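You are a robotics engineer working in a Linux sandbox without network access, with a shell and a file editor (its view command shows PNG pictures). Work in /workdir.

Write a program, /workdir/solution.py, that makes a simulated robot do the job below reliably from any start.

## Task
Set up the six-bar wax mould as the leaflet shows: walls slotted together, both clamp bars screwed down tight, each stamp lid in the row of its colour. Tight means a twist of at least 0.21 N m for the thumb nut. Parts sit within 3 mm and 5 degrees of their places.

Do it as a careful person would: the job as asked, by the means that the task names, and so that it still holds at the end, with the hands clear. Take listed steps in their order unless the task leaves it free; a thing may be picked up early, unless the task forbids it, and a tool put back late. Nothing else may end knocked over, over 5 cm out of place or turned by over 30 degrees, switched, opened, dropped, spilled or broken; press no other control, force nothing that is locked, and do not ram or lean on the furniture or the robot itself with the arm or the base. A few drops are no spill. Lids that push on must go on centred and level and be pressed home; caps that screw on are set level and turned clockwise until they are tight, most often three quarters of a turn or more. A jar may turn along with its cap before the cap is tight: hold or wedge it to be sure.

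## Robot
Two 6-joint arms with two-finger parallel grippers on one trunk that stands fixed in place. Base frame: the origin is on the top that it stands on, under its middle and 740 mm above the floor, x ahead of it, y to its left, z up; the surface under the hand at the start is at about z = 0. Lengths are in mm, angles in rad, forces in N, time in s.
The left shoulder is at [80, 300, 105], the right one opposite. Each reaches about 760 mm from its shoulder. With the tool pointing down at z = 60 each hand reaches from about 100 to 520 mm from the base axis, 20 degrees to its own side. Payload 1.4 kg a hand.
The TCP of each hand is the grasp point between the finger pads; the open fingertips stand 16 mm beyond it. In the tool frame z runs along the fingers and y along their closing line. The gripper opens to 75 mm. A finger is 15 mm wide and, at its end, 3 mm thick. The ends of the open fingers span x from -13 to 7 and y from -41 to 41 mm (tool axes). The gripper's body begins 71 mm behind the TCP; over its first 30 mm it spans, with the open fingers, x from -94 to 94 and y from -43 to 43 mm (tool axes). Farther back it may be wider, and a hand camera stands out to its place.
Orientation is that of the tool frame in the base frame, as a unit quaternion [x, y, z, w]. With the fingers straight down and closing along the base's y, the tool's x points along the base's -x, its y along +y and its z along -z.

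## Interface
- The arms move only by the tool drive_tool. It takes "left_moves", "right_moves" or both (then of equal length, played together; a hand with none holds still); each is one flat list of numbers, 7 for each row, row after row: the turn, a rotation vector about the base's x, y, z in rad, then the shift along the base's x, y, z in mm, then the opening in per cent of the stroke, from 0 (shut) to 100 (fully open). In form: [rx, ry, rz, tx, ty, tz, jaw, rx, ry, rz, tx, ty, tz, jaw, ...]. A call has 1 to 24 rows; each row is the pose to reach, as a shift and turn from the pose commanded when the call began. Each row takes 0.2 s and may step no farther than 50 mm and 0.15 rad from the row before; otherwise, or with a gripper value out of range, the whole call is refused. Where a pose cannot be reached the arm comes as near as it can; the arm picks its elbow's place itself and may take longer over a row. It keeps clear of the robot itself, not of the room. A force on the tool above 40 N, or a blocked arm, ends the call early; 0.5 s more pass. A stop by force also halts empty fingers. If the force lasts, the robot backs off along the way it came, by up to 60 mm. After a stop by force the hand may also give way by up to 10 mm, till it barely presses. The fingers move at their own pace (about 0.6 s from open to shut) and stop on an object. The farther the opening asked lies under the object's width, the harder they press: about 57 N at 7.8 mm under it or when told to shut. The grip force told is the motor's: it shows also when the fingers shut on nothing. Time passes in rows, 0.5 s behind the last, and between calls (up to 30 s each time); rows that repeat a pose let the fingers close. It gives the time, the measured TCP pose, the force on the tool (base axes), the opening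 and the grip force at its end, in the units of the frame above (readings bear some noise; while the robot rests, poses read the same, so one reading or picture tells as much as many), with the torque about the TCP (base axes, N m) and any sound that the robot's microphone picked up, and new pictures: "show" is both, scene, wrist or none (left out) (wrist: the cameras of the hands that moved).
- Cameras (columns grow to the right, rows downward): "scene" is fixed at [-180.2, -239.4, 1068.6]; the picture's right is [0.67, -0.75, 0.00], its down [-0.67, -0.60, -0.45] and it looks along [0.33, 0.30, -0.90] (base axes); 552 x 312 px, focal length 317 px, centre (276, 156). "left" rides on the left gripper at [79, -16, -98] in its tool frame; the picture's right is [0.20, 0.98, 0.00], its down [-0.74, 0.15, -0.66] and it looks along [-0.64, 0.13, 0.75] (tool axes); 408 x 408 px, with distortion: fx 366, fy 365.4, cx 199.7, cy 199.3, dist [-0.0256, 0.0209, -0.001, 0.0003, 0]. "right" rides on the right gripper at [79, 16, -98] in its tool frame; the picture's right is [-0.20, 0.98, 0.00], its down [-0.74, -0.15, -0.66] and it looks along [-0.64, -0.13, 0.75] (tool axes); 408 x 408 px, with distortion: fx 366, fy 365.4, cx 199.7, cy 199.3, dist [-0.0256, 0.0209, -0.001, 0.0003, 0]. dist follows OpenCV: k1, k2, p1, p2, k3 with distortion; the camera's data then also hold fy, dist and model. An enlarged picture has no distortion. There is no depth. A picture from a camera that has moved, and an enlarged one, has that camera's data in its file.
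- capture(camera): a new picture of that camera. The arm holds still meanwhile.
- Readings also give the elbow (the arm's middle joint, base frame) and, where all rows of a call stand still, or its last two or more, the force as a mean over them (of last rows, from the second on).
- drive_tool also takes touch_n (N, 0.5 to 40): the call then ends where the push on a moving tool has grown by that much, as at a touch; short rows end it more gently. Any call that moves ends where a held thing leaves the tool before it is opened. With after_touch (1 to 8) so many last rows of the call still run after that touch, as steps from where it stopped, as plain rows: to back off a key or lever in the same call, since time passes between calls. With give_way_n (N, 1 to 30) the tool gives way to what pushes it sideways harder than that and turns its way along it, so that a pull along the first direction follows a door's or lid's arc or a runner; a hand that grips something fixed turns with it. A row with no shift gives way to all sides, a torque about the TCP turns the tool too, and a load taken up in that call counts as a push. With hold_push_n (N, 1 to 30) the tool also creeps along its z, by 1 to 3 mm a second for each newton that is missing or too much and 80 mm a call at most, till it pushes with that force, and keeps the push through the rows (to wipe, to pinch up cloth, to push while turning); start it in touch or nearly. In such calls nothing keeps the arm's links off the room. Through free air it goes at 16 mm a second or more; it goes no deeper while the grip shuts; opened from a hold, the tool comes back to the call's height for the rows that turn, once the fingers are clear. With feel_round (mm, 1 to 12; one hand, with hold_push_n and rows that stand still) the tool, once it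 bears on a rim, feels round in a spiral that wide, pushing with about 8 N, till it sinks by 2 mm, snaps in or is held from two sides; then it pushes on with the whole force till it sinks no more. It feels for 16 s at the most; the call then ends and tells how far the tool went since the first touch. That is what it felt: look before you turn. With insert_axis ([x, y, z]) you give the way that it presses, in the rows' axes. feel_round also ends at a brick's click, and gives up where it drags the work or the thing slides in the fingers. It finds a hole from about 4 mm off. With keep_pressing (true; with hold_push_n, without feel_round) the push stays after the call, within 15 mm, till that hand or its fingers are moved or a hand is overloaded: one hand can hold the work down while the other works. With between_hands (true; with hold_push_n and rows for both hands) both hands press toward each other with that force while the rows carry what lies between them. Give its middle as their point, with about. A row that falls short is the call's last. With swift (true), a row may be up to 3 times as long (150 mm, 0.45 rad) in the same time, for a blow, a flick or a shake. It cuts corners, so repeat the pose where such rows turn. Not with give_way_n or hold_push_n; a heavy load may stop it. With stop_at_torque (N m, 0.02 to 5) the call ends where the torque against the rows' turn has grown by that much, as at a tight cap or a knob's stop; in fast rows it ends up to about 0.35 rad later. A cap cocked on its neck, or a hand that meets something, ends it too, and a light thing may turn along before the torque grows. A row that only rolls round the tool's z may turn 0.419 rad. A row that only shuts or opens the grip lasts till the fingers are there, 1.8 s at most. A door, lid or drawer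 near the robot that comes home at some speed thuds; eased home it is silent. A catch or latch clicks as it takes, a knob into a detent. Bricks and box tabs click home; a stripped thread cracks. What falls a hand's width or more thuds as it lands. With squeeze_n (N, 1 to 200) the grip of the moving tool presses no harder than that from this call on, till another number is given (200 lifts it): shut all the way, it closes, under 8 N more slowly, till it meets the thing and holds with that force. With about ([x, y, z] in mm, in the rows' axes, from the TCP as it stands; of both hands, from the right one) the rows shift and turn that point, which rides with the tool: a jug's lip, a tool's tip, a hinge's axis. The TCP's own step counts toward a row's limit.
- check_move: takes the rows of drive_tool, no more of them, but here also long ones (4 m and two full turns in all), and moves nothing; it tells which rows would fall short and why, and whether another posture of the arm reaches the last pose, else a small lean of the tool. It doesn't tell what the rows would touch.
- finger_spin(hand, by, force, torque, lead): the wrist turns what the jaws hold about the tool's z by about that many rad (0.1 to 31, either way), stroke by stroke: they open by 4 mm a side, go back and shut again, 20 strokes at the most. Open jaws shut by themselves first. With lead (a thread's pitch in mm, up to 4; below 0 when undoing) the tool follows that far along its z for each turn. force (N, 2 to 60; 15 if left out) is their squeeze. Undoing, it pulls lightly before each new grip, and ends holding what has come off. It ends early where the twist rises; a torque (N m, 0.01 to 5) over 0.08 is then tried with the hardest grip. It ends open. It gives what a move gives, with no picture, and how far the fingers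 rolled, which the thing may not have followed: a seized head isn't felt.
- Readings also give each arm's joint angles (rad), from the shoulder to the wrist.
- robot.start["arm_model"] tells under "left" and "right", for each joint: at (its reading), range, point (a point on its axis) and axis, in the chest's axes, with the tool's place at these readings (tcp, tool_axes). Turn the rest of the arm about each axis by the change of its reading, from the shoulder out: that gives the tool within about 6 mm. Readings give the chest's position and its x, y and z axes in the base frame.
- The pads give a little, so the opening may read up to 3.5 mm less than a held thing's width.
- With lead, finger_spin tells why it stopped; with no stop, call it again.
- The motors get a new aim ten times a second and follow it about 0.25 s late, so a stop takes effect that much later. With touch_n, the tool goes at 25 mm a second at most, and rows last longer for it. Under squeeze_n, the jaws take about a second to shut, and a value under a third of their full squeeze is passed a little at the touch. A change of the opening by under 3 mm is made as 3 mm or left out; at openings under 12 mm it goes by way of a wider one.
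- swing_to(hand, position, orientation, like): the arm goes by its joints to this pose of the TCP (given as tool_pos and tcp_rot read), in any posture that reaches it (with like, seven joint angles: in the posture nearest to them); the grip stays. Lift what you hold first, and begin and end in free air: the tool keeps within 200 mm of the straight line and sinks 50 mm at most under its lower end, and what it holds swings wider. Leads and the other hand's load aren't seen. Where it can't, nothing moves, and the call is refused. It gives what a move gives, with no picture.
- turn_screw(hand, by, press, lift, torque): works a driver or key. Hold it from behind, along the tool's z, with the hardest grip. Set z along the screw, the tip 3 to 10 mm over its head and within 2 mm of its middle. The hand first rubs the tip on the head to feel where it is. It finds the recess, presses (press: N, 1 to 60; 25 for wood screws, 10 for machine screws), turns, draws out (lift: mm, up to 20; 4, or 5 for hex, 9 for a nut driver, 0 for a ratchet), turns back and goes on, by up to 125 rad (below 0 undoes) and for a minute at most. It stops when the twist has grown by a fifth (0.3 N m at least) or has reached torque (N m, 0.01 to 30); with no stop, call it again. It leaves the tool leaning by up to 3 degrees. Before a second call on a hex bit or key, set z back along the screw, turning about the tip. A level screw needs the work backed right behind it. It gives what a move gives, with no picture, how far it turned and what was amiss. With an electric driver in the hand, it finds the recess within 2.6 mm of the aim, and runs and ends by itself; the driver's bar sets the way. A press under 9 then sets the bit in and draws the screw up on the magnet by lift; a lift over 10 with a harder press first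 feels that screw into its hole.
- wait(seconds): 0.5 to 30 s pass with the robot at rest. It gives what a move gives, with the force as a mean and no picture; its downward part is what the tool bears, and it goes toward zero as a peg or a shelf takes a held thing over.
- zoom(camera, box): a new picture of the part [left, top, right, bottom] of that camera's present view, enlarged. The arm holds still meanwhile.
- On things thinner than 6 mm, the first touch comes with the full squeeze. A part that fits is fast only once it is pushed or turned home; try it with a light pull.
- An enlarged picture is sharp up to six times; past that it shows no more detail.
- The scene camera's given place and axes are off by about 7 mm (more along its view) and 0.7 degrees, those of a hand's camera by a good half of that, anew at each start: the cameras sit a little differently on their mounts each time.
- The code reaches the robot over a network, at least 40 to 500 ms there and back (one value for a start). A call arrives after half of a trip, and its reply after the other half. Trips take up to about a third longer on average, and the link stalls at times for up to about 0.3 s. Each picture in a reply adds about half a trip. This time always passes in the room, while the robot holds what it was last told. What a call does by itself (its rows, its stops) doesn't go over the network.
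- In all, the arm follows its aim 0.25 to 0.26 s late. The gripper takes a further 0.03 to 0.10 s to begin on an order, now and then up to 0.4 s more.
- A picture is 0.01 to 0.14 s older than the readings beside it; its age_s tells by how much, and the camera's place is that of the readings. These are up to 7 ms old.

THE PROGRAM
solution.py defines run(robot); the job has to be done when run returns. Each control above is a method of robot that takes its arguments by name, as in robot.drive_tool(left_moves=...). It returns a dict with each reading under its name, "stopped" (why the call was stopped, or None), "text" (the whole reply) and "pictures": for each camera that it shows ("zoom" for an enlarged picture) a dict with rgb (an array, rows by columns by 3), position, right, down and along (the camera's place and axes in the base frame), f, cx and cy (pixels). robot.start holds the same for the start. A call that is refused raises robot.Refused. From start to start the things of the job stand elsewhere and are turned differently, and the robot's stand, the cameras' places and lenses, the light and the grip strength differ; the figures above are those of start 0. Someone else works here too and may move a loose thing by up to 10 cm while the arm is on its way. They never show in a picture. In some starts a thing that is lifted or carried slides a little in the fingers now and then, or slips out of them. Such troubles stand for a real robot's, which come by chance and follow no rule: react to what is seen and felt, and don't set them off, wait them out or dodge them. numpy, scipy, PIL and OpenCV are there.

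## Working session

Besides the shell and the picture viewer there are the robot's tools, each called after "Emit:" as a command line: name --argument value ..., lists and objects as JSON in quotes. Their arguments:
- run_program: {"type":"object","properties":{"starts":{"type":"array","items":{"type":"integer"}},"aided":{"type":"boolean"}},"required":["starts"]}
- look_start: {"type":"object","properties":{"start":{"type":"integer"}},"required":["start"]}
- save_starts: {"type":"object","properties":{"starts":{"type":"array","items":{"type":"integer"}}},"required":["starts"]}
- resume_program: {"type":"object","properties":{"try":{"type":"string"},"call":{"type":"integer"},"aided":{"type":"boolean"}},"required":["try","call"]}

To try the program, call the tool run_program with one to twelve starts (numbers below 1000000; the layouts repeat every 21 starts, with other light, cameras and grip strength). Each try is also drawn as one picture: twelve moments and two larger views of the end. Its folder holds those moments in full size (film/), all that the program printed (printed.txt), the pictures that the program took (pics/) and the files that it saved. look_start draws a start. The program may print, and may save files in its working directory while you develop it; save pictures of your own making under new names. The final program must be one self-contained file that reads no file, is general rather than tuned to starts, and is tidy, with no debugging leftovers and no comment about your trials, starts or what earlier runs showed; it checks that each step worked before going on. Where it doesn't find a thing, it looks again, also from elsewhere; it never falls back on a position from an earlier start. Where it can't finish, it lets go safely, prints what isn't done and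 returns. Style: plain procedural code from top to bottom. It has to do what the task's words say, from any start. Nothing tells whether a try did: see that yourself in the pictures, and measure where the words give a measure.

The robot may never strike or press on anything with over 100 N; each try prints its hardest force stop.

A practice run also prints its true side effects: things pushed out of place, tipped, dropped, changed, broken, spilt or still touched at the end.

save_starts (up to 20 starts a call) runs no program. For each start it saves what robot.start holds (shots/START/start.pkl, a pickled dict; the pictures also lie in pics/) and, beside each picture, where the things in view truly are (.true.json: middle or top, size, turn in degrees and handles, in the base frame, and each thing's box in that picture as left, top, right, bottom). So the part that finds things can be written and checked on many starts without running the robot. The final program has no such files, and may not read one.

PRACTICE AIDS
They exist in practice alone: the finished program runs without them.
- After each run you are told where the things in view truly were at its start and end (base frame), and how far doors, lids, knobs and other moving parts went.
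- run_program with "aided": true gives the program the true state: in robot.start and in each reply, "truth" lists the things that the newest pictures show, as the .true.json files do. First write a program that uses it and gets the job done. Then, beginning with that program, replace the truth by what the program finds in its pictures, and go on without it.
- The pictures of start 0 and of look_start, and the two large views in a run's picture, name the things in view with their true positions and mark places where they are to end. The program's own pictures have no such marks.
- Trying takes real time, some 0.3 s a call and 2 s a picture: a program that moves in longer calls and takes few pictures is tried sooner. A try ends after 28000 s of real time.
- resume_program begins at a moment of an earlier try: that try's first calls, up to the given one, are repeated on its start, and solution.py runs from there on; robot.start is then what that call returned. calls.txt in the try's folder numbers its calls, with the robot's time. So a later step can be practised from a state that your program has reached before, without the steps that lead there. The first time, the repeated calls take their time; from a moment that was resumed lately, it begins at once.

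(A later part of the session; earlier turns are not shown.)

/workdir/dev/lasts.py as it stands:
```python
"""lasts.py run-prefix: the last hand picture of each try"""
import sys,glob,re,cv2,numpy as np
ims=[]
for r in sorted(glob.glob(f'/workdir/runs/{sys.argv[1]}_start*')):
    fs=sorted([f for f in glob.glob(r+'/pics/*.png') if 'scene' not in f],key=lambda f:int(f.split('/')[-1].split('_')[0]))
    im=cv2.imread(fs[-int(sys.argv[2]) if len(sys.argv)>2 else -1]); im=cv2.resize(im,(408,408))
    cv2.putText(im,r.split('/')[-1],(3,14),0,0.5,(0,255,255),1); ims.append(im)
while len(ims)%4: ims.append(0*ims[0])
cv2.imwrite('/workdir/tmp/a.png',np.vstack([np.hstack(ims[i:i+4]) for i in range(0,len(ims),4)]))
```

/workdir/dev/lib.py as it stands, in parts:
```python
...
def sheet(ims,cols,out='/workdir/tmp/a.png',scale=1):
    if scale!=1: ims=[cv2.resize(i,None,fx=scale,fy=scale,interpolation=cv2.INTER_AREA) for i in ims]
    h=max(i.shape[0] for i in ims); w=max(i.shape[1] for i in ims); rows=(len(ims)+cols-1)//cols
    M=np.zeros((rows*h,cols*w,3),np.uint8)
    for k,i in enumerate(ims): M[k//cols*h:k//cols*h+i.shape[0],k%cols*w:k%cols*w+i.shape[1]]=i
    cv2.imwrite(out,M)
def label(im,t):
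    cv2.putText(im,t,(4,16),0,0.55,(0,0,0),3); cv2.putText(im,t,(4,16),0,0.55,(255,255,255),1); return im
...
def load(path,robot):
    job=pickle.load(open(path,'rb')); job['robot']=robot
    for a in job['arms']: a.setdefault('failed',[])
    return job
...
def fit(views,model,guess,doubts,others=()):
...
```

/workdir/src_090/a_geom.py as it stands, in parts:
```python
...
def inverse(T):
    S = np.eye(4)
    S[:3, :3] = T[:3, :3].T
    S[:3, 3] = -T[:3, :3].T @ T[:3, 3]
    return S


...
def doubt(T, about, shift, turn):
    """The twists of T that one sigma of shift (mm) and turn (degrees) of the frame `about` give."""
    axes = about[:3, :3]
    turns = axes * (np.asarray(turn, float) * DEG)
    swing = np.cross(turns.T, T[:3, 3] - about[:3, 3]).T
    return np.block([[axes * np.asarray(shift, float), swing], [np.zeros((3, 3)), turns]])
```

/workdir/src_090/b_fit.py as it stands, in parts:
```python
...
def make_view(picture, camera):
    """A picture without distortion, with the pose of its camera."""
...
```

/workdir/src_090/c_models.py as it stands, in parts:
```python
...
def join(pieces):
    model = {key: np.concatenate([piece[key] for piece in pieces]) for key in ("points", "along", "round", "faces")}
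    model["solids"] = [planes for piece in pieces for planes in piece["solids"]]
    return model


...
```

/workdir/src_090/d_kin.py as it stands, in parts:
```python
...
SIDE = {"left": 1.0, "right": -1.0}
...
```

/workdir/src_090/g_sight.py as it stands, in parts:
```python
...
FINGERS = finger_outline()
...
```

Emit:
run_program --starts '[962175,104077,752810,826039,436890,389684,854626,356781,129268,702444,412751,539888]'

```text
start 962175: the program ran to its end; ended at 2288 s after 1326 calls; force stops 0; side effects: none; picture: runs/090_start962175/film.png
truly, at the start (base frame, mm): long mould wall middle [376.0, 512.0, 21.0], turned 0.0 degrees; long mould wall middle [376.0, 548.0, 21.0], turned 0.0 degrees; long mould wall middle [376.0, 584.0, 21.0], turned 0.0 degrees; short mould wall middle [376.0, 620.0, 18.0], turned 0.0 degrees; short mould wall middle [464.0, 842.0, 14.0], turned 131.0 degrees; short mould wall middle [376.0, 692.0, 18.0], turned 0.0 degrees; short mould wall middle [376.0, 728.0, 18.0], turned 0.0 degrees; clamp bar middle [126.0, 467.0, 6.0], turned -175.0 degrees; clamp bar middle [254.0, 237.0, 6.0], turned 95.0 degrees; stamp lid middle [511.0, -16.0, 16.0], turned 6.0 degrees; stamp lid middle [231.0, -161.0, 16.0], turned -156.0 degrees; stamp lid middle [353.0, -154.0, 16.0], turned -73.0 degrees; stamp lid middle [230.0, -13.0, 16.0], turned -38.0 degrees; stamp lid middle [134.0, 126.0, 16.0], turned -109.0 degrees; stamp lid middle [644.0, -59.0, 16.0], turned 139.0 degrees; thumb nut middle [339.0, 25.0, 9.0], turned 130.0 degrees
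truly, at the end (base frame, mm): long mould wall middle [464.0, 300.0, 27.0], turned -90.0 degrees; long mould wall middle [401.0, 300.0, 27.0], turned -90.0 degrees; long mould wall middle [338.0, 300.0, 27.0], turned 90.0 degrees; short mould wall middle [402.0, 165.0, 30.0], turned 0.0 degrees; short mould wall middle [402.0, 435.0, 30.0], turned 180.0 degrees; short mould wall middle [402.0, 255.0, 30.0], turned 0.0 degrees; short mould wall middle [402.0, 344.0, 30.0], turned 0.0 degrees; clamp bar middle [479.0, 300.0, 44.0], turned -90.0 degrees; clamp bar middle [323.0, 300.0, 44.0], turned -90.0 degrees; stamp lid middle [369.0, 389.0, 54.0], turned 90.0 degrees; stamp lid middle [433.0, 389.0, 54.0], turned -90.0 degrees; stamp lid middle [369.0, 300.0, 54.0], turned -90.0 degrees; stamp lid middle [432.0, 299.0, 54.0], turned -90.0 degrees; stamp lid middle [433.0, 210.0, 54.0], turned 90.0 degrees; stamp lid middle [369.0, 210.0, 54.0], turned -90.0 degrees; thumb nut middle [479.0, 300.0, 58.0], turned 122.0 degrees
The mould is set up.

start 104077: the program ran to its end; ended at 3044 s after 1844 calls; force stops 0; side effects: none; picture: runs/090_start104077/film.png
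truly, at the start (base frame, mm): long mould wall middle [376.0, 212.0, 21.0], turned 0.0 degrees; long mould wall middle [376.0, 248.0, 21.0], turned 0.0 degrees; long mould wall middle [376.0, 284.0, 21.0], turned 0.0 degrees; short mould wall middle [376.0, 320.0, 18.0], turned 0.0 degrees; short mould wall middle [376.0, 356.0, 18.0], turned 0.0 degrees; short mould wall middle [304.0, 490.0, 14.0], turned -155.0 degrees; short mould wall middle [376.0, 428.0, 18.0], turned 0.0 degrees; clamp bar middle [113.0, 40.0, 6.0], turned 97.0 degrees; clamp bar middle [225.0, 31.0, 6.0], turned -88.0 degrees; stamp lid middle [485.0, -266.0, 16.0], turned -89.0 degrees; stamp lid middle [441.0, -428.0, 16.0], turned 63.0 degrees; stamp lid middle [221.0, -476.0, 16.0], turned 85.0 degrees; stamp lid middle [175.0, -173.0, 16.0], turned -11.0 degrees; stamp lid middle [405.0, -294.0, 16.0], turned -95.0 degrees; stamp lid middle [582.0, -349.0, 16.0], turned 72.0 degrees; thumb nut middle [230.0, -260.0, 9.0], turned -27.0 degrees
truly, at the end (base frame, mm): long mould wall middle [338.0, 0.0, 27.0], turned -90.0 degrees; long mould wall middle [464.0, 0.0, 27.0], turned -90.0 degrees; long mould wall middle [401.0, 0.0, 27.0], turned -90.0 degrees; short mould wall middle [401.0, 46.0, 30.0], turned 0.0 degrees; short mould wall middle [401.0, 136.0, 30.0], turned 0.0 degrees; short mould wall middle [401.0, -45.0, 30.0], turned -180.0 degrees; clamp bar middle [323.0, 1.0, 44.0], turned 90.0 degrees; clamp bar middle [479.0, 0.0, 44.0], turned -90.0 degrees; stamp lid middle [369.0, 91.0, 54.0], turned -90.0 degrees; stamp lid middle [433.0, 91.0, 54.0], turned 90.0 degrees; stamp lid middle [370.0, 0.0, 54.0], turned 90.0 degrees; stamp lid middle [432.0, 1.0,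 54.0], turned -90.0 degrees; stamp lid middle [432.0, -90.0, 54.0], turned -90.0 degrees; stamp lid middle [370.0, -90.0, 54.0], turned 90.0 degrees; thumb nut middle [479.0, 0.0, 59.0], turned -75.0 degrees; thumb nut middle [323.0, 0.0, 59.0], turned 76.0 degrees
The mould is set up.

start 752810: the program ran to its end; ended at 1884 s after 1242 calls; force stops 0; side effects: none; picture: runs/090_start752810/film.png
truly, at the start (base frame, mm): long mould wall middle [376.0, 412.0, 21.0], turned 0.0 degrees; long mould wall middle [376.0, 448.0, 21.0], turned 0.0 degrees; long mould wall middle [376.0, 484.0, 21.0], turned 0.0 degrees; short mould wall middle [376.0, 520.0, 18.0], turned 0.0 degrees; short mould wall middle [334.0, 374.0, 14.0], turned -178.0 degrees; short mould wall middle [468.0, 714.0, 14.0], turned 32.0 degrees; short mould wall middle [376.0, 628.0, 18.0], turned 0.0 degrees; clamp bar middle [162.0, 313.0, 6.0], turned 98.0 degrees; clamp bar middle [251.0, 155.0, 6.0], turned 101.0 degrees; stamp lid middle [621.0, -146.0, 16.0], turned 83.0 degrees; stamp lid middle [281.0, -281.0, 16.0], turned -79.0 degrees; stamp lid middle [141.0, -92.0, 16.0], turned 75.0 degrees; stamp lid middle [296.0, -135.0, 16.0], turned 2.0 degrees; stamp lid middle [468.0, -89.0, 16.0], turned -26.0 degrees; stamp lid middle [405.0, -217.0, 16.0], turned -66.0 degrees; thumb nut middle [365.0, -62.0, 9.0], turned 174.0 degrees
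truly, at the end (base frame, mm): long mould wall middle [464.0, 200.0, 27.0], turned 90.0 degrees; long mould wall middle [401.0, 200.0, 27.0], turned -90.0 degrees; long mould wall middle [338.0, 200.0, 27.0], turned -90.0 degrees; short mould wall middle [402.0, 65.0, 30.0], turned 0.0 degrees; short mould wall middle [402.0, 335.0, 30.0], turned -180.0 degrees; short mould wall middle [401.0, 245.0, 30.0], turned 0.0 degrees; short mould wall middle [401.0, 156.0, 30.0], turned 0.0 degrees; clamp bar middle [323.0, 200.0, 44.0], turned -90.0 degrees; clamp bar middle [479.0, 201.0, 44.0], turned -90.0 degrees; stamp lid middle [370.0, 290.0, 54.0], turned -90.0 degrees; stamp lid middle [432.0, 291.0, 54.0], turned -90.0 degrees; stamp lid middle [432.0, 201.0, 54.0], turned 90.0 degrees; stamp lid middle [370.0, 200.0, 54.0], turned 90.0 degrees; stamp lid middle [433.0, 110.0, 54.0], turned -90.0 degrees; stamp lid middle [370.0, 110.0, 54.0], turned -90.0 degrees; thumb nut middle [479.0, 200.0, 58.0], turned -159.0 degrees
The mould is set up.

start 826039: the program ran to its end; ended at 2493 s after 2272 calls; force stops 0; side effects: none; picture: runs/090_start826039/film.png
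truly, at the start (base frame, mm): long mould wall middle [376.0, 212.0, 21.0], turned 0.0 degrees; long mould wall middle [376.0, 248.0, 21.0], turned 0.0 degrees; long mould wall middle [376.0, 284.0, 21.0], turned 0.0 degrees; short mould wall middle [305.0, 520.0, 14.0], turned -139.0 degrees; short mould wall middle [376.0, 356.0, 18.0], turned 0.0 degrees; short mould wall middle [376.0, 392.0, 18.0], turned 0.0 degrees; short mould wall middle [376.0, 428.0, 18.0], turned 0.0 degrees; clamp bar middle [185.0, 13.0, 6.0], turned -86.0 degrees; clamp bar middle [106.0, -43.0, 6.0], turned -98.0 degrees; stamp lid middle [383.0, -412.0, 16.0], turned 4.0 degrees; stamp lid middle [278.0, -417.0, 16.0], turned -84.0 degrees; stamp lid middle [654.0, -266.0, 16.0], turned -112.0 degrees; stamp lid middle [306.0, -240.0, 16.0], turned 95.0 degrees; stamp lid middle [397.0, -265.0, 16.0], turned -102.0 degrees; stamp lid middle [575.0, -396.0, 16.0], turned 48.0 degrees; thumb nut middle [250.0, 24.0, 9.0], turned 171.0 degrees
truly, at the end (base frame, mm): long mould wall middle [464.0, 0.0, 27.0], turned -90.0 degrees; short mould wall middle [401.0, 135.0, 30.0], turned 0.0 degrees; clamp bar middle [479.0, -1.0, 44.0], turned -90.0 degrees; clamp bar middle [323.0, -1.0, 44.0], turned -90.0 degrees; stamp lid middle [433.0, 90.0, 54.0], turned 90.0 degrees; stamp lid middle [370.0, 90.0, 54.0], turned -90.0 degrees; stamp lid middle [370.0, 0.0, 54.0], turned -90.0 degrees; stamp lid middle [432.0, 1.0, 54.0], turned -90.0 degrees; stamp lid middle [432.0, -90.0, 54.0], turned -90.0 degrees; stamp lid middle [370.0, -89.0, 54.0], turned 90.0 degrees; thumb nut middle [479.0, 0.0, 59.0], turned 150.0 degrees; thumb nut middle [323.0, 0.0, 59.0], turned 36.0 degrees
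The mould is set up.

start 436890: the program ran to its end; ended at 2424 s after 1719 calls; force stops 0; side effects: none; picture: runs/090_start436890/film.png
truly, at the start (base frame, mm): long mould wall middle [376.0, 212.0, 21.0], turned 0.0 degrees; long mould wall middle [376.0, 248.0, 21.0], turned 0.0 degrees; long mould wall middle [376.0, 284.0, 21.0], turned 0.0 degrees; short mould wall middle [376.0, 320.0, 18.0], turned 0.0 degrees; short mould wall middle [347.0, 509.0, 14.0], turned -138.0 degrees; short mould wall middle [376.0, 392.0, 18.0], turned 0.0 degrees; short mould wall middle [376.0, 428.0, 18.0], turned 0.0 degrees; clamp bar middle [165.0, 72.0, 6.0], turned -91.0 degrees; clamp bar middle [228.0, 6.0, 6.0], turned -90.0 degrees; stamp lid middle [466.0, -245.0, 16.0], turned -1.0 degrees; stamp lid middle [283.0, -368.0, 16.0], turned 67.0 degrees; stamp lid middle [384.0, -402.0, 16.0], turned -93.0 degrees; stamp lid middle [356.0, -240.0, 16.0], turned 86.0 degrees; stamp lid middle [129.0, -172.0, 16.0], turned -5.0 degrees; stamp lid middle [667.0, -392.0, 16.0], turned 141.0 degrees; thumb nut middle [224.0, -252.0, 9.0], turned 108.0 degrees
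truly, at the end (base frame, mm): long mould wall middle [464.0, 0.0, 27.0], turned -90.0 degrees; long mould wall middle [338.0, 0.0, 27.0], turned -90.0 degrees; long mould wall middle [401.0, 0.0, 27.0], turned -90.0 degrees; short mould wall middle [401.0, -45.0, 30.0], turned 0.0 degrees; short mould wall middle [402.0, 135.0, 30.0], turned 0.0 degrees; short mould wall middle [401.0, 45.0, 30.0], turned 0.0 degrees; short mould wall middle [402.0, -135.0, 30.0], turned 0.0 degrees; clamp bar middle [323.0, 0.0, 44.0], turned -90.0 degrees; clamp bar middle [479.0, 0.0, 44.0], turned -90.0 degrees; stamp lid middle [432.0, 90.0, 54.0], turned 90.0 degrees; stamp lid middle [369.0, 90.0, 54.0], turned -90.0 degrees; stamp lid middle [370.0, 0.0, 54.0], turned -90.0 degrees; stamp lid middle [432.0, 1.0, 54.0], turned 90.0 degrees; stamp lid middle [369.0, -91.0, 54.0], turned -90.0 degrees; thumb nut middle [479.0, 0.0, 58.0], turned 42.0 degrees
The mould is set up.

start 389684: the program ran to its end; ended at 2583 s after 1257 calls; force stops 0; side effects: none; picture: runs/090_start389684/film.png
truly, at the start (base frame, mm): long mould wall middle [376.0, 412.0, 21.0], turned 0.0 degrees; long mould wall middle [376.0, 448.0, 21.0], turned 0.0 degrees; long mould wall middle [376.0, 484.0, 21.0], turned 0.0 degrees; short mould wall middle [397.0, 707.0, 14.0], turned 140.0 degrees; short mould wall middle [376.0, 556.0, 18.0], turned 0.0 degrees; short mould wall middle [376.0, 592.0, 18.0], turned 0.0 degrees; clamp bar middle [119.0, 65.0, 6.0], turned 89.0 degrees; clamp bar middle [248.0, 220.0, 6.0], turned -90.0 degrees; stamp lid middle [494.0, -27.0, 16.0], turned -82.0 degrees; stamp lid middle [347.0, -161.0, 16.0], turned -166.0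 degrees; stamp lid middle [315.0, -261.0, 16.0], turned -2.0 degrees; stamp lid middle [274.0, -35.0, 16.0], turned -16.0 degrees; stamp lid middle [378.0, -22.0, 16.0], turned 102.0 degrees; stamp lid middle [646.0, -90.0, 16.0], turned -5.0 degrees; thumb nut middle [183.0, -169.0, 9.0], turned 4.0 degrees; thumb nut middle [470.0, -134.0, 9.0], turned -117.0 degrees
truly, at the end (base frame, mm): long mould wall middle [464.0, 200.0, 27.0], turned 90.0 degrees; long mould wall middle [401.0, 200.0, 27.0], turned -90.0 degrees; long mould wall middle [338.0, 200.0, 27.0], turned -90.0 degrees; short mould wall middle [401.0, 335.0, 30.0], turned 180.0 degrees; short mould wall middle [401.0, 65.0, 30.0], turned 0.0 degrees; short mould wall middle [401.0, 156.0, 30.0], turned 0.0 degrees; short mould wall middle [401.0, 246.0, 30.0], turned 0.0 degrees; clamp bar middle [323.0, 201.0, 44.0], turned 90.0 degrees; clamp bar middle [479.0, 201.0, 44.0], turned 90.0 degrees; stamp lid middle [432.0, 290.0, 54.0], turned 90.0 degrees; stamp lid middle [370.0, 291.0, 54.0], turned -90.0 degrees; stamp lid middle [369.0, 201.0, 54.0], turned 90.0 degrees; stamp lid middle [432.0, 201.0, 54.0], turned -90.0 degrees; stamp lid middle [433.0, 111.0, 54.0], turned -90.0 degrees; stamp lid middle [369.0, 111.0, 54.0], turned -90.0 degrees; thumb nut middle [479.0, 200.0, 58.0], turned 28.0 degrees
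The mould is set up.

start 854626: the program ran to its end; ended at 1963 s after 1152 calls; force stops 0; side effects: none; picture: runs/090_start854626/film.png
truly, at the start (base frame, mm): long mould wall middle [376.0, 412.0, 21.0], turned 0.0 degrees; long mould wall middle [376.0, 448.0, 21.0], turned 0.0 degrees; long mould wall middle [376.0, 484.0, 21.0], turned 0.0 degrees; short mould wall middle [376.0, 520.0, 18.0], turned 0.0 degrees; short mould wall middle [376.0, 556.0, 18.0], turned 0.0 degrees; short mould wall middle [266.0, 676.0, 14.0], turned -170.0 degrees; short mould wall middle [376.0, 628.0, 18.0], turned 0.0 degrees; clamp bar middle [184.0, 205.0, 6.0], turned -102.0 degrees; clamp bar middle [258.0, 216.0, 6.0], turned -91.0 degrees; stamp lid middle [396.0, -46.0, 16.0], turned -94.0 degrees; stamp lid middle [313.0, -191.0, 16.0], turned -103.0 degrees; stamp lid middle [280.0, -50.0, 16.0], turned -58.0 degrees; stamp lid middle [524.0, -147.0, 16.0], turned 76.0 degrees; stamp lid middle [412.0, -304.0, 16.0], turned -150.0 degrees; thumb nut middle [189.0, -38.0, 9.0], turned -159.0 degrees; thumb nut middle [101.0, -74.0, 9.0], turned 101.0 degrees
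truly, at the end (base frame, mm): long mould wall middle [464.0, 200.0, 27.0], turned 90.0 degrees; long mould wall middle [401.0, 200.0, 27.0], turned -90.0 degrees; long mould wall middle [338.0, 200.0, 27.0], turned -90.0 degrees; short mould wall middle [402.0, 65.0, 30.0], turned 0.0 degrees; short mould wall middle [402.0, 154.0, 30.0], turned 0.0 degrees; short mould wall middle [402.0, 244.0, 30.0], turned -180.0 degrees; short mould wall middle [402.0, 335.0, 30.0], turned 0.0 degrees; clamp bar middle [323.0, 199.0, 44.0], turned -90.0 degrees; clamp bar middle [479.0, 201.0, 44.0], turned -90.0 degrees; stamp lid middle [433.0, 290.0, 54.0], turned 90.0 degrees; stamp lid middle [370.0, 290.0, 54.0], turned -90.0 degrees; stamp lid middle [370.0, 200.0, 54.0], turned 90.0 degrees; stamp lid middle [432.0, 200.0, 54.0], turned -90.0 degrees; stamp lid middle [369.0, 109.0, 54.0], turned 90.0 degrees; stamp lid middle [433.0, 110.0, 54.0], turned -90.0 degrees; thumb nut middle [479.0, 200.0, 59.0], turned -97.0 degrees
The mould is set up.

start 356781: the program ran to its end; ended at 2021 s after 1253 calls; force stops 0; side effects: none; picture: runs/090_start356781/film.png
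truly, at the start (base frame, mm): long mould wall middle [376.0, 212.0, 21.0], turned 0.0 degrees; long mould wall middle [376.0, 248.0, 21.0], turned 0.0 degrees; long mould wall middle [376.0, 284.0, 21.0], turned 0.0 degrees; short mould wall middle [376.0, 320.0, 18.0], turned 0.0 degrees; short mould wall middle [376.0, 356.0, 18.0], turned 0.0 degrees; short mould wall middle [330.0, 518.0, 14.0], turned -29.0 degrees; short mould wall middle [376.0, 428.0, 18.0], turned 0.0 degrees; clamp bar middle [169.0, 25.0, 6.0], turned -90.0 degrees; clamp bar middle [231.0, 8.0, 6.0], turned -100.0 degrees; stamp lid middle [483.0, -283.0, 16.0], turned -101.0 degrees; stamp lid middle [314.0, -395.0, 16.0], turned 179.0 degrees; stamp lid middle [165.0, -404.0, 16.0], turned -16.0 degrees; stamp lid middle [281.0, -271.0, 16.0], turned -81.0 degrees; stamp lid middle [386.0, -284.0, 16.0], turned -85.0 degrees; stamp lid middle [582.0, -448.0, 16.0], turned 118.0 degrees; thumb nut middle [338.0, -506.0, 9.0], turned 119.0 degrees
truly, at the end (base frame, mm): long mould wall middle [338.0, 0.0, 27.0], turned -90.0 degrees; long mould wall middle [464.0, 0.0, 27.0], turned -90.0 degrees; long mould wall middle [401.0, 0.0, 27.0], turned -90.0 degrees; short mould wall middle [401.0, 45.0, 30.0], turned 0.0 degrees; short mould wall middle [401.0, 135.0, 30.0], turned 0.0 degrees; short mould wall middle [401.0, -135.0, 30.0], turned 0.0 degrees; clamp bar middle [479.0, 0.0, 44.0], turned -89.0 degrees; clamp bar middle [323.0, 0.0, 44.0], turned -90.0 degrees; stamp lid middle [432.0, 91.0, 54.0], turned -90.0 degrees; stamp lid middle [369.0, 90.0, 54.0], turned 90.0 degrees; stamp lid middle [369.0, 0.0, 54.0], turned -90.0 degrees; stamp lid middle [432.0, 0.0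, 54.0], turned 90.0 degrees; stamp lid middle [433.0, -90.0, 54.0], turned -90.0 degrees; stamp lid middle [370.0, -90.0, 54.0], turned 90.0 degrees; thumb nut middle [479.0, 0.0, 59.0], turned -165.0 degrees; thumb nut middle [323.0, 0.0, 59.0], turned -61.0 degrees
The mould is set up.

start 129268: the program ran to its end; ended at 2515 s after 2316 calls; force stops 0; side effects: none; picture: runs/090_start129268/film.png
truly, at the start (base frame, mm): long mould wall middle [326.0, 362.0, 21.0], turned 0.0 degrees; long mould wall middle [326.0, 398.0, 21.0], turned 0.0 degrees; long mould wall middle [326.0, 434.0, 21.0], turned 0.0 degrees; short mould wall middle [326.0, 470.0, 18.0], turned 0.0 degrees; short mould wall middle [326.0, 506.0, 18.0], turned 0.0 degrees; short mould wall middle [326.0, 542.0, 18.0], turned 0.0 degrees; short mould wall middle [170.0, 633.0, 14.0], turned -143.0 degrees; clamp bar middle [148.0, 162.0, 6.0], turned -86.0 degrees; clamp bar middle [205.0, 172.0, 6.0], turned -90.0 degrees; stamp lid middle [458.0, -129.0, 16.0], turned 146.0 degrees; stamp lid middle [37.0, -125.0, 16.0], turned 135.0 degrees; stamp lid middle [333.0, -358.0, 16.0], turned -166.0 degrees; stamp lid middle [336.0, -100.0, 16.0], turned 179.0 degrees; stamp lid middle [199.0, -122.0, 16.0], turned -151.0 degrees; stamp lid middle [467.0, -300.0, 16.0], turned 15.0 degrees; thumb nut middle [32.0, 155.0, 9.0], turned 104.0 degrees
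truly, at the end (base frame, mm): long mould wall middle [288.0, 150.0, 27.0], turned -90.0 degrees; long mould wall middle [414.0, 150.0, 27.0], turned -90.0 degrees; long mould wall middle [351.0, 150.0, 27.0], turned -90.0 degrees; short mould wall middle [351.0, 105.0, 30.0], turned 0.0 degrees; short mould wall middle [351.0, 285.0, 30.0], turned 0.0 degrees; short mould wall middle [351.0, 195.0, 30.0], turned 180.0 degrees; clamp bar middle [273.0, 149.0, 44.0], turned 90.0 degrees; clamp bar middle [429.0, 151.0, 44.0], turned 90.0 degrees; stamp lid middle [319.0, 240.0, 54.0], turned 90.0 degrees; stamp lid middle [382.0, 239.0, 54.0], turned -90.0 degrees; stamp lid middle [319.0, 150.0, 54.0], turned -90.0 degrees; stamp lid middle [383.0, 150.0, 54.0], turned -90.0 degrees; stamp lid middle [383.0, 60.0, 54.0], turned 90.0 degrees; stamp lid middle [320.0, 60.0, 54.0], turned 90.0 degrees; thumb nut middle [429.0, 150.0, 58.0], turned -76.0 degrees; thumb nut middle [273.0, 150.0, 58.0], turned -16.0 degrees
The mould is set up.

start 702444: the program ran to its end; ended at 2170 s after 1186 calls; force stops 0; side effects: none; picture: runs/090_start702444/film.png
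truly, at the start (base frame, mm): long mould wall middle [376.0, 412.0, 21.0], turned 0.0 degrees; long mould wall middle [376.0, 448.0, 21.0], turned 0.0 degrees; long mould wall middle [376.0, 484.0, 21.0], turned 0.0 degrees; short mould wall middle [376.0, 556.0, 18.0], turned 0.0 degrees; short mould wall middle [305.0, 681.0, 14.0], turned 10.0 degrees; short mould wall middle [376.0, 628.0, 18.0], turned 0.0 degrees; clamp bar middle [189.0, 199.0, 6.0], turned -93.0 degrees; clamp bar middle [250.0, 231.0, 6.0], turned -86.0 degrees; stamp lid middle [495.0, -83.0, 16.0], turned -72.0 degrees; stamp lid middle [125.0, -156.0, 16.0], turned -67.0 degrees; stamp lid middle [322.0, -208.0, 16.0], turned -16.0 degrees; stamp lid middle [297.0, -49.0, 16.0], turned -85.0 degrees; stamp lid middle [391.0, -76.0, 16.0], turned -96.0 degrees; stamp lid middle [534.0, -216.0, 16.0], turned -47.0 degrees; thumb nut middle [228.0, 15.0, 9.0], turned -102.0 degrees; thumb nut middle [104.0, 42.0, 9.0], turned -152.0 degrees
truly, at the end (base frame, mm): long mould wall middle [464.0, 200.0, 27.0], turned 90.0 degrees; long mould wall middle [401.0, 200.0, 27.0], turned -90.0 degrees; long mould wall middle [338.0, 200.0, 27.0], turned -90.0 degrees; short mould wall middle [401.0, 64.0, 30.0], turned 0.0 degrees; short mould wall middle [401.0, 155.0, 30.0], turned 0.0 degrees; short mould wall middle [401.0, 245.0, 30.0], turned 0.0 degrees; short mould wall middle [402.0, 335.0, 30.0], turned 0.0 degrees; clamp bar middle [323.0, 199.0, 44.0], turned -90.0 degrees; clamp bar middle [479.0, 200.0, 44.0], turned 90.0 degrees; stamp lid middle [370.0, 290.0, 54.0], turned -89.0 degrees; stamp lid middle [433.0, 290.0, 54.0], turned 90.0 degrees; stamp lid middle [370.0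, 200.0, 54.0], turned 90.0 degrees; stamp lid middle [433.0, 200.0, 54.0], turned 90.0 degrees; stamp lid middle [433.0, 110.0, 54.0], turned -90.0 degrees; stamp lid middle [370.0, 110.0, 54.0], turned -90.0 degrees; thumb nut middle [479.0, 200.0, 59.0], turned -39.0 degrees
The mould is set up.

start 412751: the program ran to its end; ended at 2241 s after 1574 calls; force stops 0; side effects: none; picture: runs/090_start412751/film.png
truly, at the start (base frame, mm): long mould wall middle [276.0, 212.0, 21.0], turned 0.0 degrees; long mould wall middle [276.0, 248.0, 21.0], turned 0.0 degrees; long mould wall middle [276.0, 284.0, 21.0], turned 0.0 degrees; short mould wall middle [276.0, 320.0, 18.0], turned 0.0 degrees; short mould wall middle [276.0, 356.0, 18.0], turned 0.0 degrees; short mould wall middle [276.0, 392.0, 18.0], turned 0.0 degrees; short mould wall middle [212.0, 485.0, 14.0], turned 21.0 degrees; clamp bar middle [87.0, -3.0, 6.0], turned -83.0 degrees; clamp bar middle [156.0, 19.0, 6.0], turned -87.0 degrees; stamp lid middle [398.0, -229.0, 16.0], turned -91.0 degrees; stamp lid middle [200.0, -515.0, 16.0], turned -153.0 degrees; stamp lid middle [366.0, -356.0, 16.0], turned -167.0 degrees; stamp lid middle [219.0, -411.0, 16.0], turned -161.0 degrees; stamp lid middle [320.0, -229.0, 16.0], turned -86.0 degrees; stamp lid middle [540.0, -401.0, 16.0], turned 68.0 degrees; leaflet middle [550.0, -35.0, 133.0], turned -88.0 degrees
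truly, at the end (base frame, mm): long mould wall middle [301.0, 0.0, 27.0], turned -90.0 degrees; long mould wall middle [238.0, 0.0, 27.0], turned -90.0 degrees; long mould wall middle [364.0, 0.0, 27.0], turned -90.0 degrees; short mould wall middle [301.0, -44.0, 30.0], turned 0.0 degrees; short mould wall middle [301.0, 46.0, 30.0], turned 0.0 degrees; short mould wall middle [301.0, 135.0, 30.0], turned 0.0 degrees; short mould wall middle [301.0, -135.0, 30.0], turned -180.0 degrees; clamp bar middle [223.0, -1.0, 44.0], turned -90.0 degrees; clamp bar middle [379.0, 1.0, 44.0], turned -90.0 degrees; stamp lid middle [269.0, 90.0, 54.0], turned -90.0 degrees; stamp lid middle [333.0, 90.0, 54.0], turned -90.0 degrees; stamp lid middle [269.0, 0.0, 54.0], turned -90.0 degrees; stamp lid middle [332.0, 1.0, 54.0], turned -90.0 degrees; stamp lid middle [332.0, -89.0, 54.0], turned -90.0 degrees; stamp lid middle [269.0, -89.0, 54.0], turned -90.0 degrees; thumb nut middle [379.0, 0.0, 59.0], turned 164.0 degrees
The mould is set up.

start 539888: the program ran to its end; ended at 2285 s after 1594 calls; force stops 0; side effects: none; picture: runs/090_start539888/film.png
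truly, at the start (base frame, mm): long mould wall middle [376.0, 212.0, 21.0], turned 0.0 degrees; long mould wall middle [376.0, 248.0, 21.0], turned 0.0 degrees; long mould wall middle [376.0, 284.0, 21.0], turned 0.0 degrees; short mould wall middle [376.0, 320.0, 18.0], turned 0.0 degrees; short mould wall middle [376.0, 356.0, 18.0], turned 0.0 degrees; short mould wall middle [415.0, 508.0, 14.0], turned -141.0 degrees; short mould wall middle [376.0, 428.0, 18.0], turned 0.0 degrees; clamp bar middle [198.0, 11.0, 6.0], turned -91.0 degrees; clamp bar middle [247.0, 4.0, 6.0], turned -89.0 degrees; stamp lid middle [475.0, -258.0, 16.0], turned -91.0 degrees; stamp lid middle [362.0, -360.0, 16.0], turned -4.0 degrees; stamp lid middle [203.0, -288.0, 16.0], turned 19.0 degrees; stamp lid middle [309.0, -245.0, 16.0], turned -80.0 degrees; stamp lid middle [393.0, -250.0, 16.0], turned -90.0 degrees; stamp lid middle [501.0, -428.0, 16.0], turned -179.0 degrees; thumb nut middle [128.0, -68.0, 9.0], turned -81.0 degrees
truly, at the end (base frame, mm): long mould wall middle [464.0, 0.0, 27.0], turned -90.0 degrees; long mould wall middle [338.0, 0.0, 27.0], turned -90.0 degrees; long mould wall middle [401.0, 0.0, 27.0], turned -90.0 degrees; short mould wall middle [401.0, -45.0, 30.0], turned 0.0 degrees; short mould wall middle [401.0, 45.0, 30.0], turned 0.0 degrees; short mould wall middle [401.0, -135.0, 30.0], turned -180.0 degrees; short mould wall middle [401.0, 135.0, 30.0], turned 0.0 degrees; clamp bar middle [479.0, 0.0, 44.0], turned -90.0 degrees; clamp bar middle [323.0, 1.0, 44.0], turned -90.0 degrees; stamp lid middle [371.0, 91.0, 54.0], turned -90.0 degrees; stamp lid middle [433.0, 91.0, 54.0], turned 90.0 degrees; stamp lid middle [369.0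, 1.0, 54.0], turned 90.0 degrees; stamp lid middle [433.0, 0.0, 54.0], turned -90.0 degrees; stamp lid middle [432.0, -90.0, 54.0], turned -90.0 degrees; stamp lid middle [369.0, -90.0, 54.0], turned -90.0 degrees; thumb nut middle [479.0, 0.0, 59.0], turned -17.0 degrees
The mould is set up.
```

```bash
cd /workdir && python3 dev/lasts.py 090; cp tmp/a.png tmp/b.png; cat dev/ends.py | head -20; ls runs/090_start104077/ runs/090_start104077/film; cmp solution.py tmp/final_090.py && echo same
```

```text
"""ends.py run-prefix: for each try, the last hand picture's companion: end scene crop round the mould"""
import sys,json,glob; sys.path.insert(0,'/workdir/dev')
from lib import *
ims=[]
for r in sorted(glob.glob(f'/workdir/runs/{sys.argv[1]}_start*')):
    im=cv2.imread(sorted(glob.glob(r+'/film/11_*.png'))[0]); 
    cam=json.load(open(r+'/pics/000_scene.json'))
    if not ims: print(im.shape,list(cam))
    ims.append(label(im,r.split('/')[-1]))
sheet(ims[:4],2)
runs/090_start104077/:
calls.txt
film
film.png
pics
printed.txt
solution.py

runs/090_start104077/film:
00_0s.png
01_74s.png
02_127s.png
03_265s.png
04_564s.png
05_775s.png
06_1059s.png
07_1305s.png
08_1785s.png
09_2439s.png
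10_2705s.png
11_3044s.png
same
```

View /workdir/tmp/b.png

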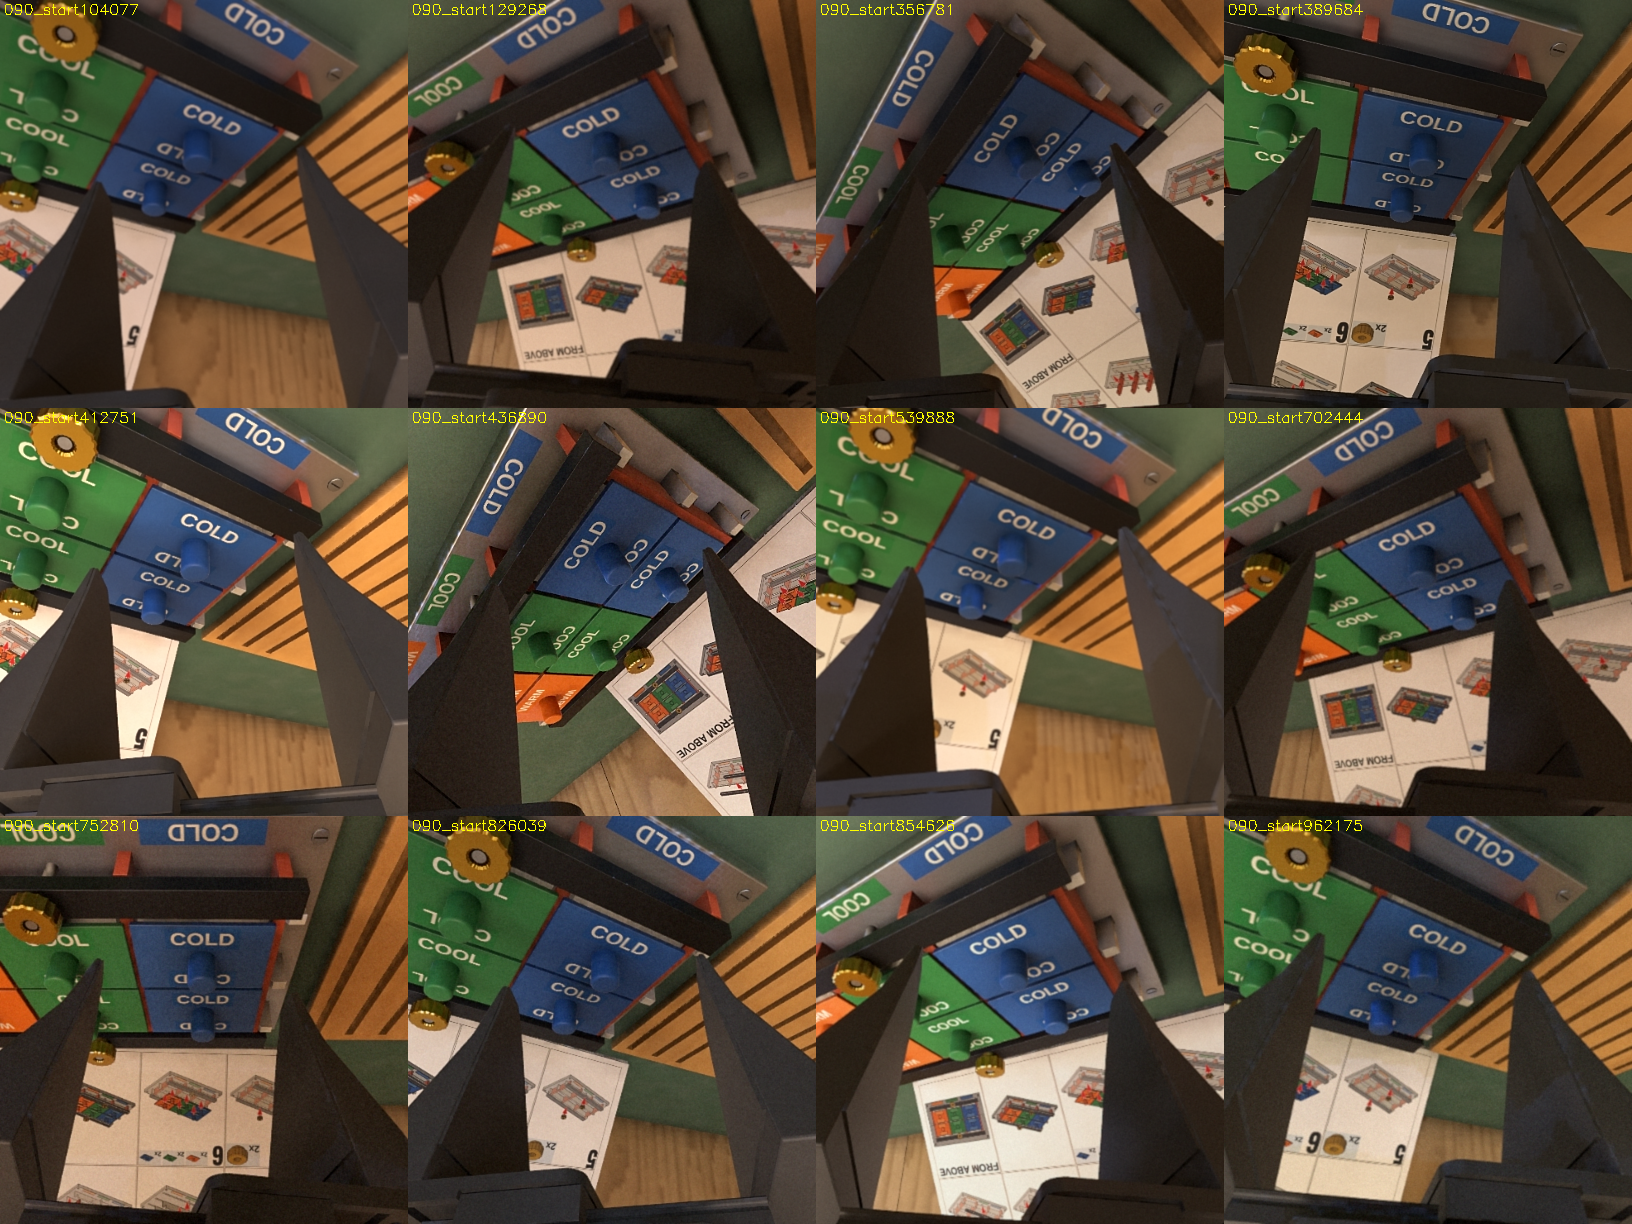

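```bash
cd /workdir && cat > tmp/t4.py <<'EOF'
import sys,json,glob; sys.path.insert(0,'/workdir/dev')
from lib import *
from PIL import Image
from multiprocessing import Pool
def one(r):
    names=sorted([f for f in glob.glob(r+'/pics/*.png') if 'scene' not in f],key=lambda f:int(f.split('/')[-1].split('_')[0]))
    mounts={}; out=[]
    for f in names:
        hand=f.split('_')[-1][:-4]; s=SIDE[hand]; d=json.load(open(f[:-4]+'.json')); d['rgb']=np.array(Image.open(f).convert('RGB'))
        if hand not in mounts:
            M=np.eye(4); M[:3,:3]=Rotation.from_matrix(np.column_stack([[0.2*s,0.98,0],[-0.74,0.15*s,-0.66],[-0.64,0.13*s,0.75]])).as_matrix(); M[:3,3]=(79,-16*s,-98)
            x=fit([make_view(d,M)],FINGERS,np.eye(4),doubt(np.eye(4),M,[4]*3,[.25]*3)); mounts[hand]=inverse(x['T'])@M
        M=mounts[hand]; x=fit([make_view(d,M)],FINGERS,np.eye(4),doubt(np.eye(4),M,[.3]*3,[.05]*3))
        out.append((int(f.split('/')[-1].split('_')[0]),x['met']>0.6))
    txt=[]; k=0
    while k<len(out):
        j=k
        while j<len(out) and out[j][1]==out[k][1]: j+=1
        txt.append(('O%d'%(j-k)) if out[k][1] else ('%d'%(j-k)+('@%d'%out[k][0] if j-k not in (5,6) else ''))); k=j
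    return r.split('start')[1]+': '+' '.join(txt)
with Pool(2) as p:
    for t in p.map(one,sorted(glob.glob('runs/090_start*'))): print(t)
ims=[]
for r in sorted(glob.glob('runs/090_start*')):
    im=cv2.imread(sorted(glob.glob(r+'/film/11_*.png'))[0]); ims.append(label(im,r.split('start')[-1]))
print(ims[0].shape); sheet(ims,3)
EOF
timeout 550 python3 tmp/t4.py
```

```text
104077: O61 3@221 O1 5 O1 5 O1 5 O1 5 O1 5 O1 5 O1 5 O1 9@603 O1 5 O2 5 O1 17@1061 O1 5 O1 5 O1 5 O1 5 O1 10@1707 O1 5 O1
129268: O64 3@234 O1 5 O1 5 O1 10@331 O1 5 O1 5 O1 5 O1 5 O1 5 O1 5 O1 5 O1 3@725 O2 9@1645 O2 3@1940 O2 10@1979 O1 5 O1 5 O1 5 O1 5 O1 5 O1
356781: O66 3@235 O1 7@257 O1 5 O1 5 O1 5 O1 5 O1 5 O1 5 O1 5 O1 5 O1 15@665 O1 5 O1 5 O1 5 O1 5 O1 8@1269 O1
389684: O70 5 O1 5 O1 5 O1 5 O1 5 O1 5 O1 5 O1 5 O1 5 O1 15@679 O1 5 O1 7@1054 O1 10@1119 O2 5 O1 5 O1 5 O1
412751: O68 5 O1 5 O1 5 O1 7@379 O1 5 O1 5 O1 5 O1 5 O1 5 O1 15@840 O1 5 O1 5 O1 5 O1 5 O1 5 O1
436890: O87 5 O1 5 O1 5 O1 4@426 O1 5 O1 5 O1 3@524 O1 3@543 O1 12@563 O1 4@636 O1 7@669 O1 5 O2 5 O1 15@922 O1 5 O1 9@1598 O1 5 O1 5 O1 5 O1
539888: O55 5 O1 5 O1 5 O1 4@313 O1 5 O1 5 O1 5 O1 7@452 O1 5 O1 8@604 O2 10@1289 O1 5 O1 6 O1 5 O1 5 O1 5 O1
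702444: O61 5 O1 5 O1 5 O1 5 O1 5 O1 5 O1 5 O1 5 O1 5 O1 15@569 O1 5 O1 5 O1 5 O1 5 O1 5 O1
752810: O57 5 O1 5 O1 5 O1 5 O1 5 O1 5 O1 9@446 O1 5 O1 5 O1 15@717 O1 5 O1 5 O1 5 O1 5 O1 9@1246 O1
826039: O64 5 O1 5 O1 5 O1 5 O1 5 O1 5 O1 5 O1 7@579 O1 5 O1 8@877 O3 3@1521 O27 1@1640 O2 4@1925 O8 10@1979 O1 5 O1 5 O1 5 O1 5 O1 5 O1
854626: O60 5 O1 5 O1 5 O1 5 O1 5 O1 5 O1 5 O1 3@455 O8 8@510 O1 5 O1 15@624 O1 5 O1 7@1031 O1 5 O1 9@1124 O1 5 O1
962175: O64 5 O1 5 O1 5 O1 5 O1 5 O1 5 O1 5 O1 10@491 O1 5 O1 5 O1 19@761 O1 5 O1 5 O1 9@1261 O1 5 O1 5 O1
(400, 640, 3)
```

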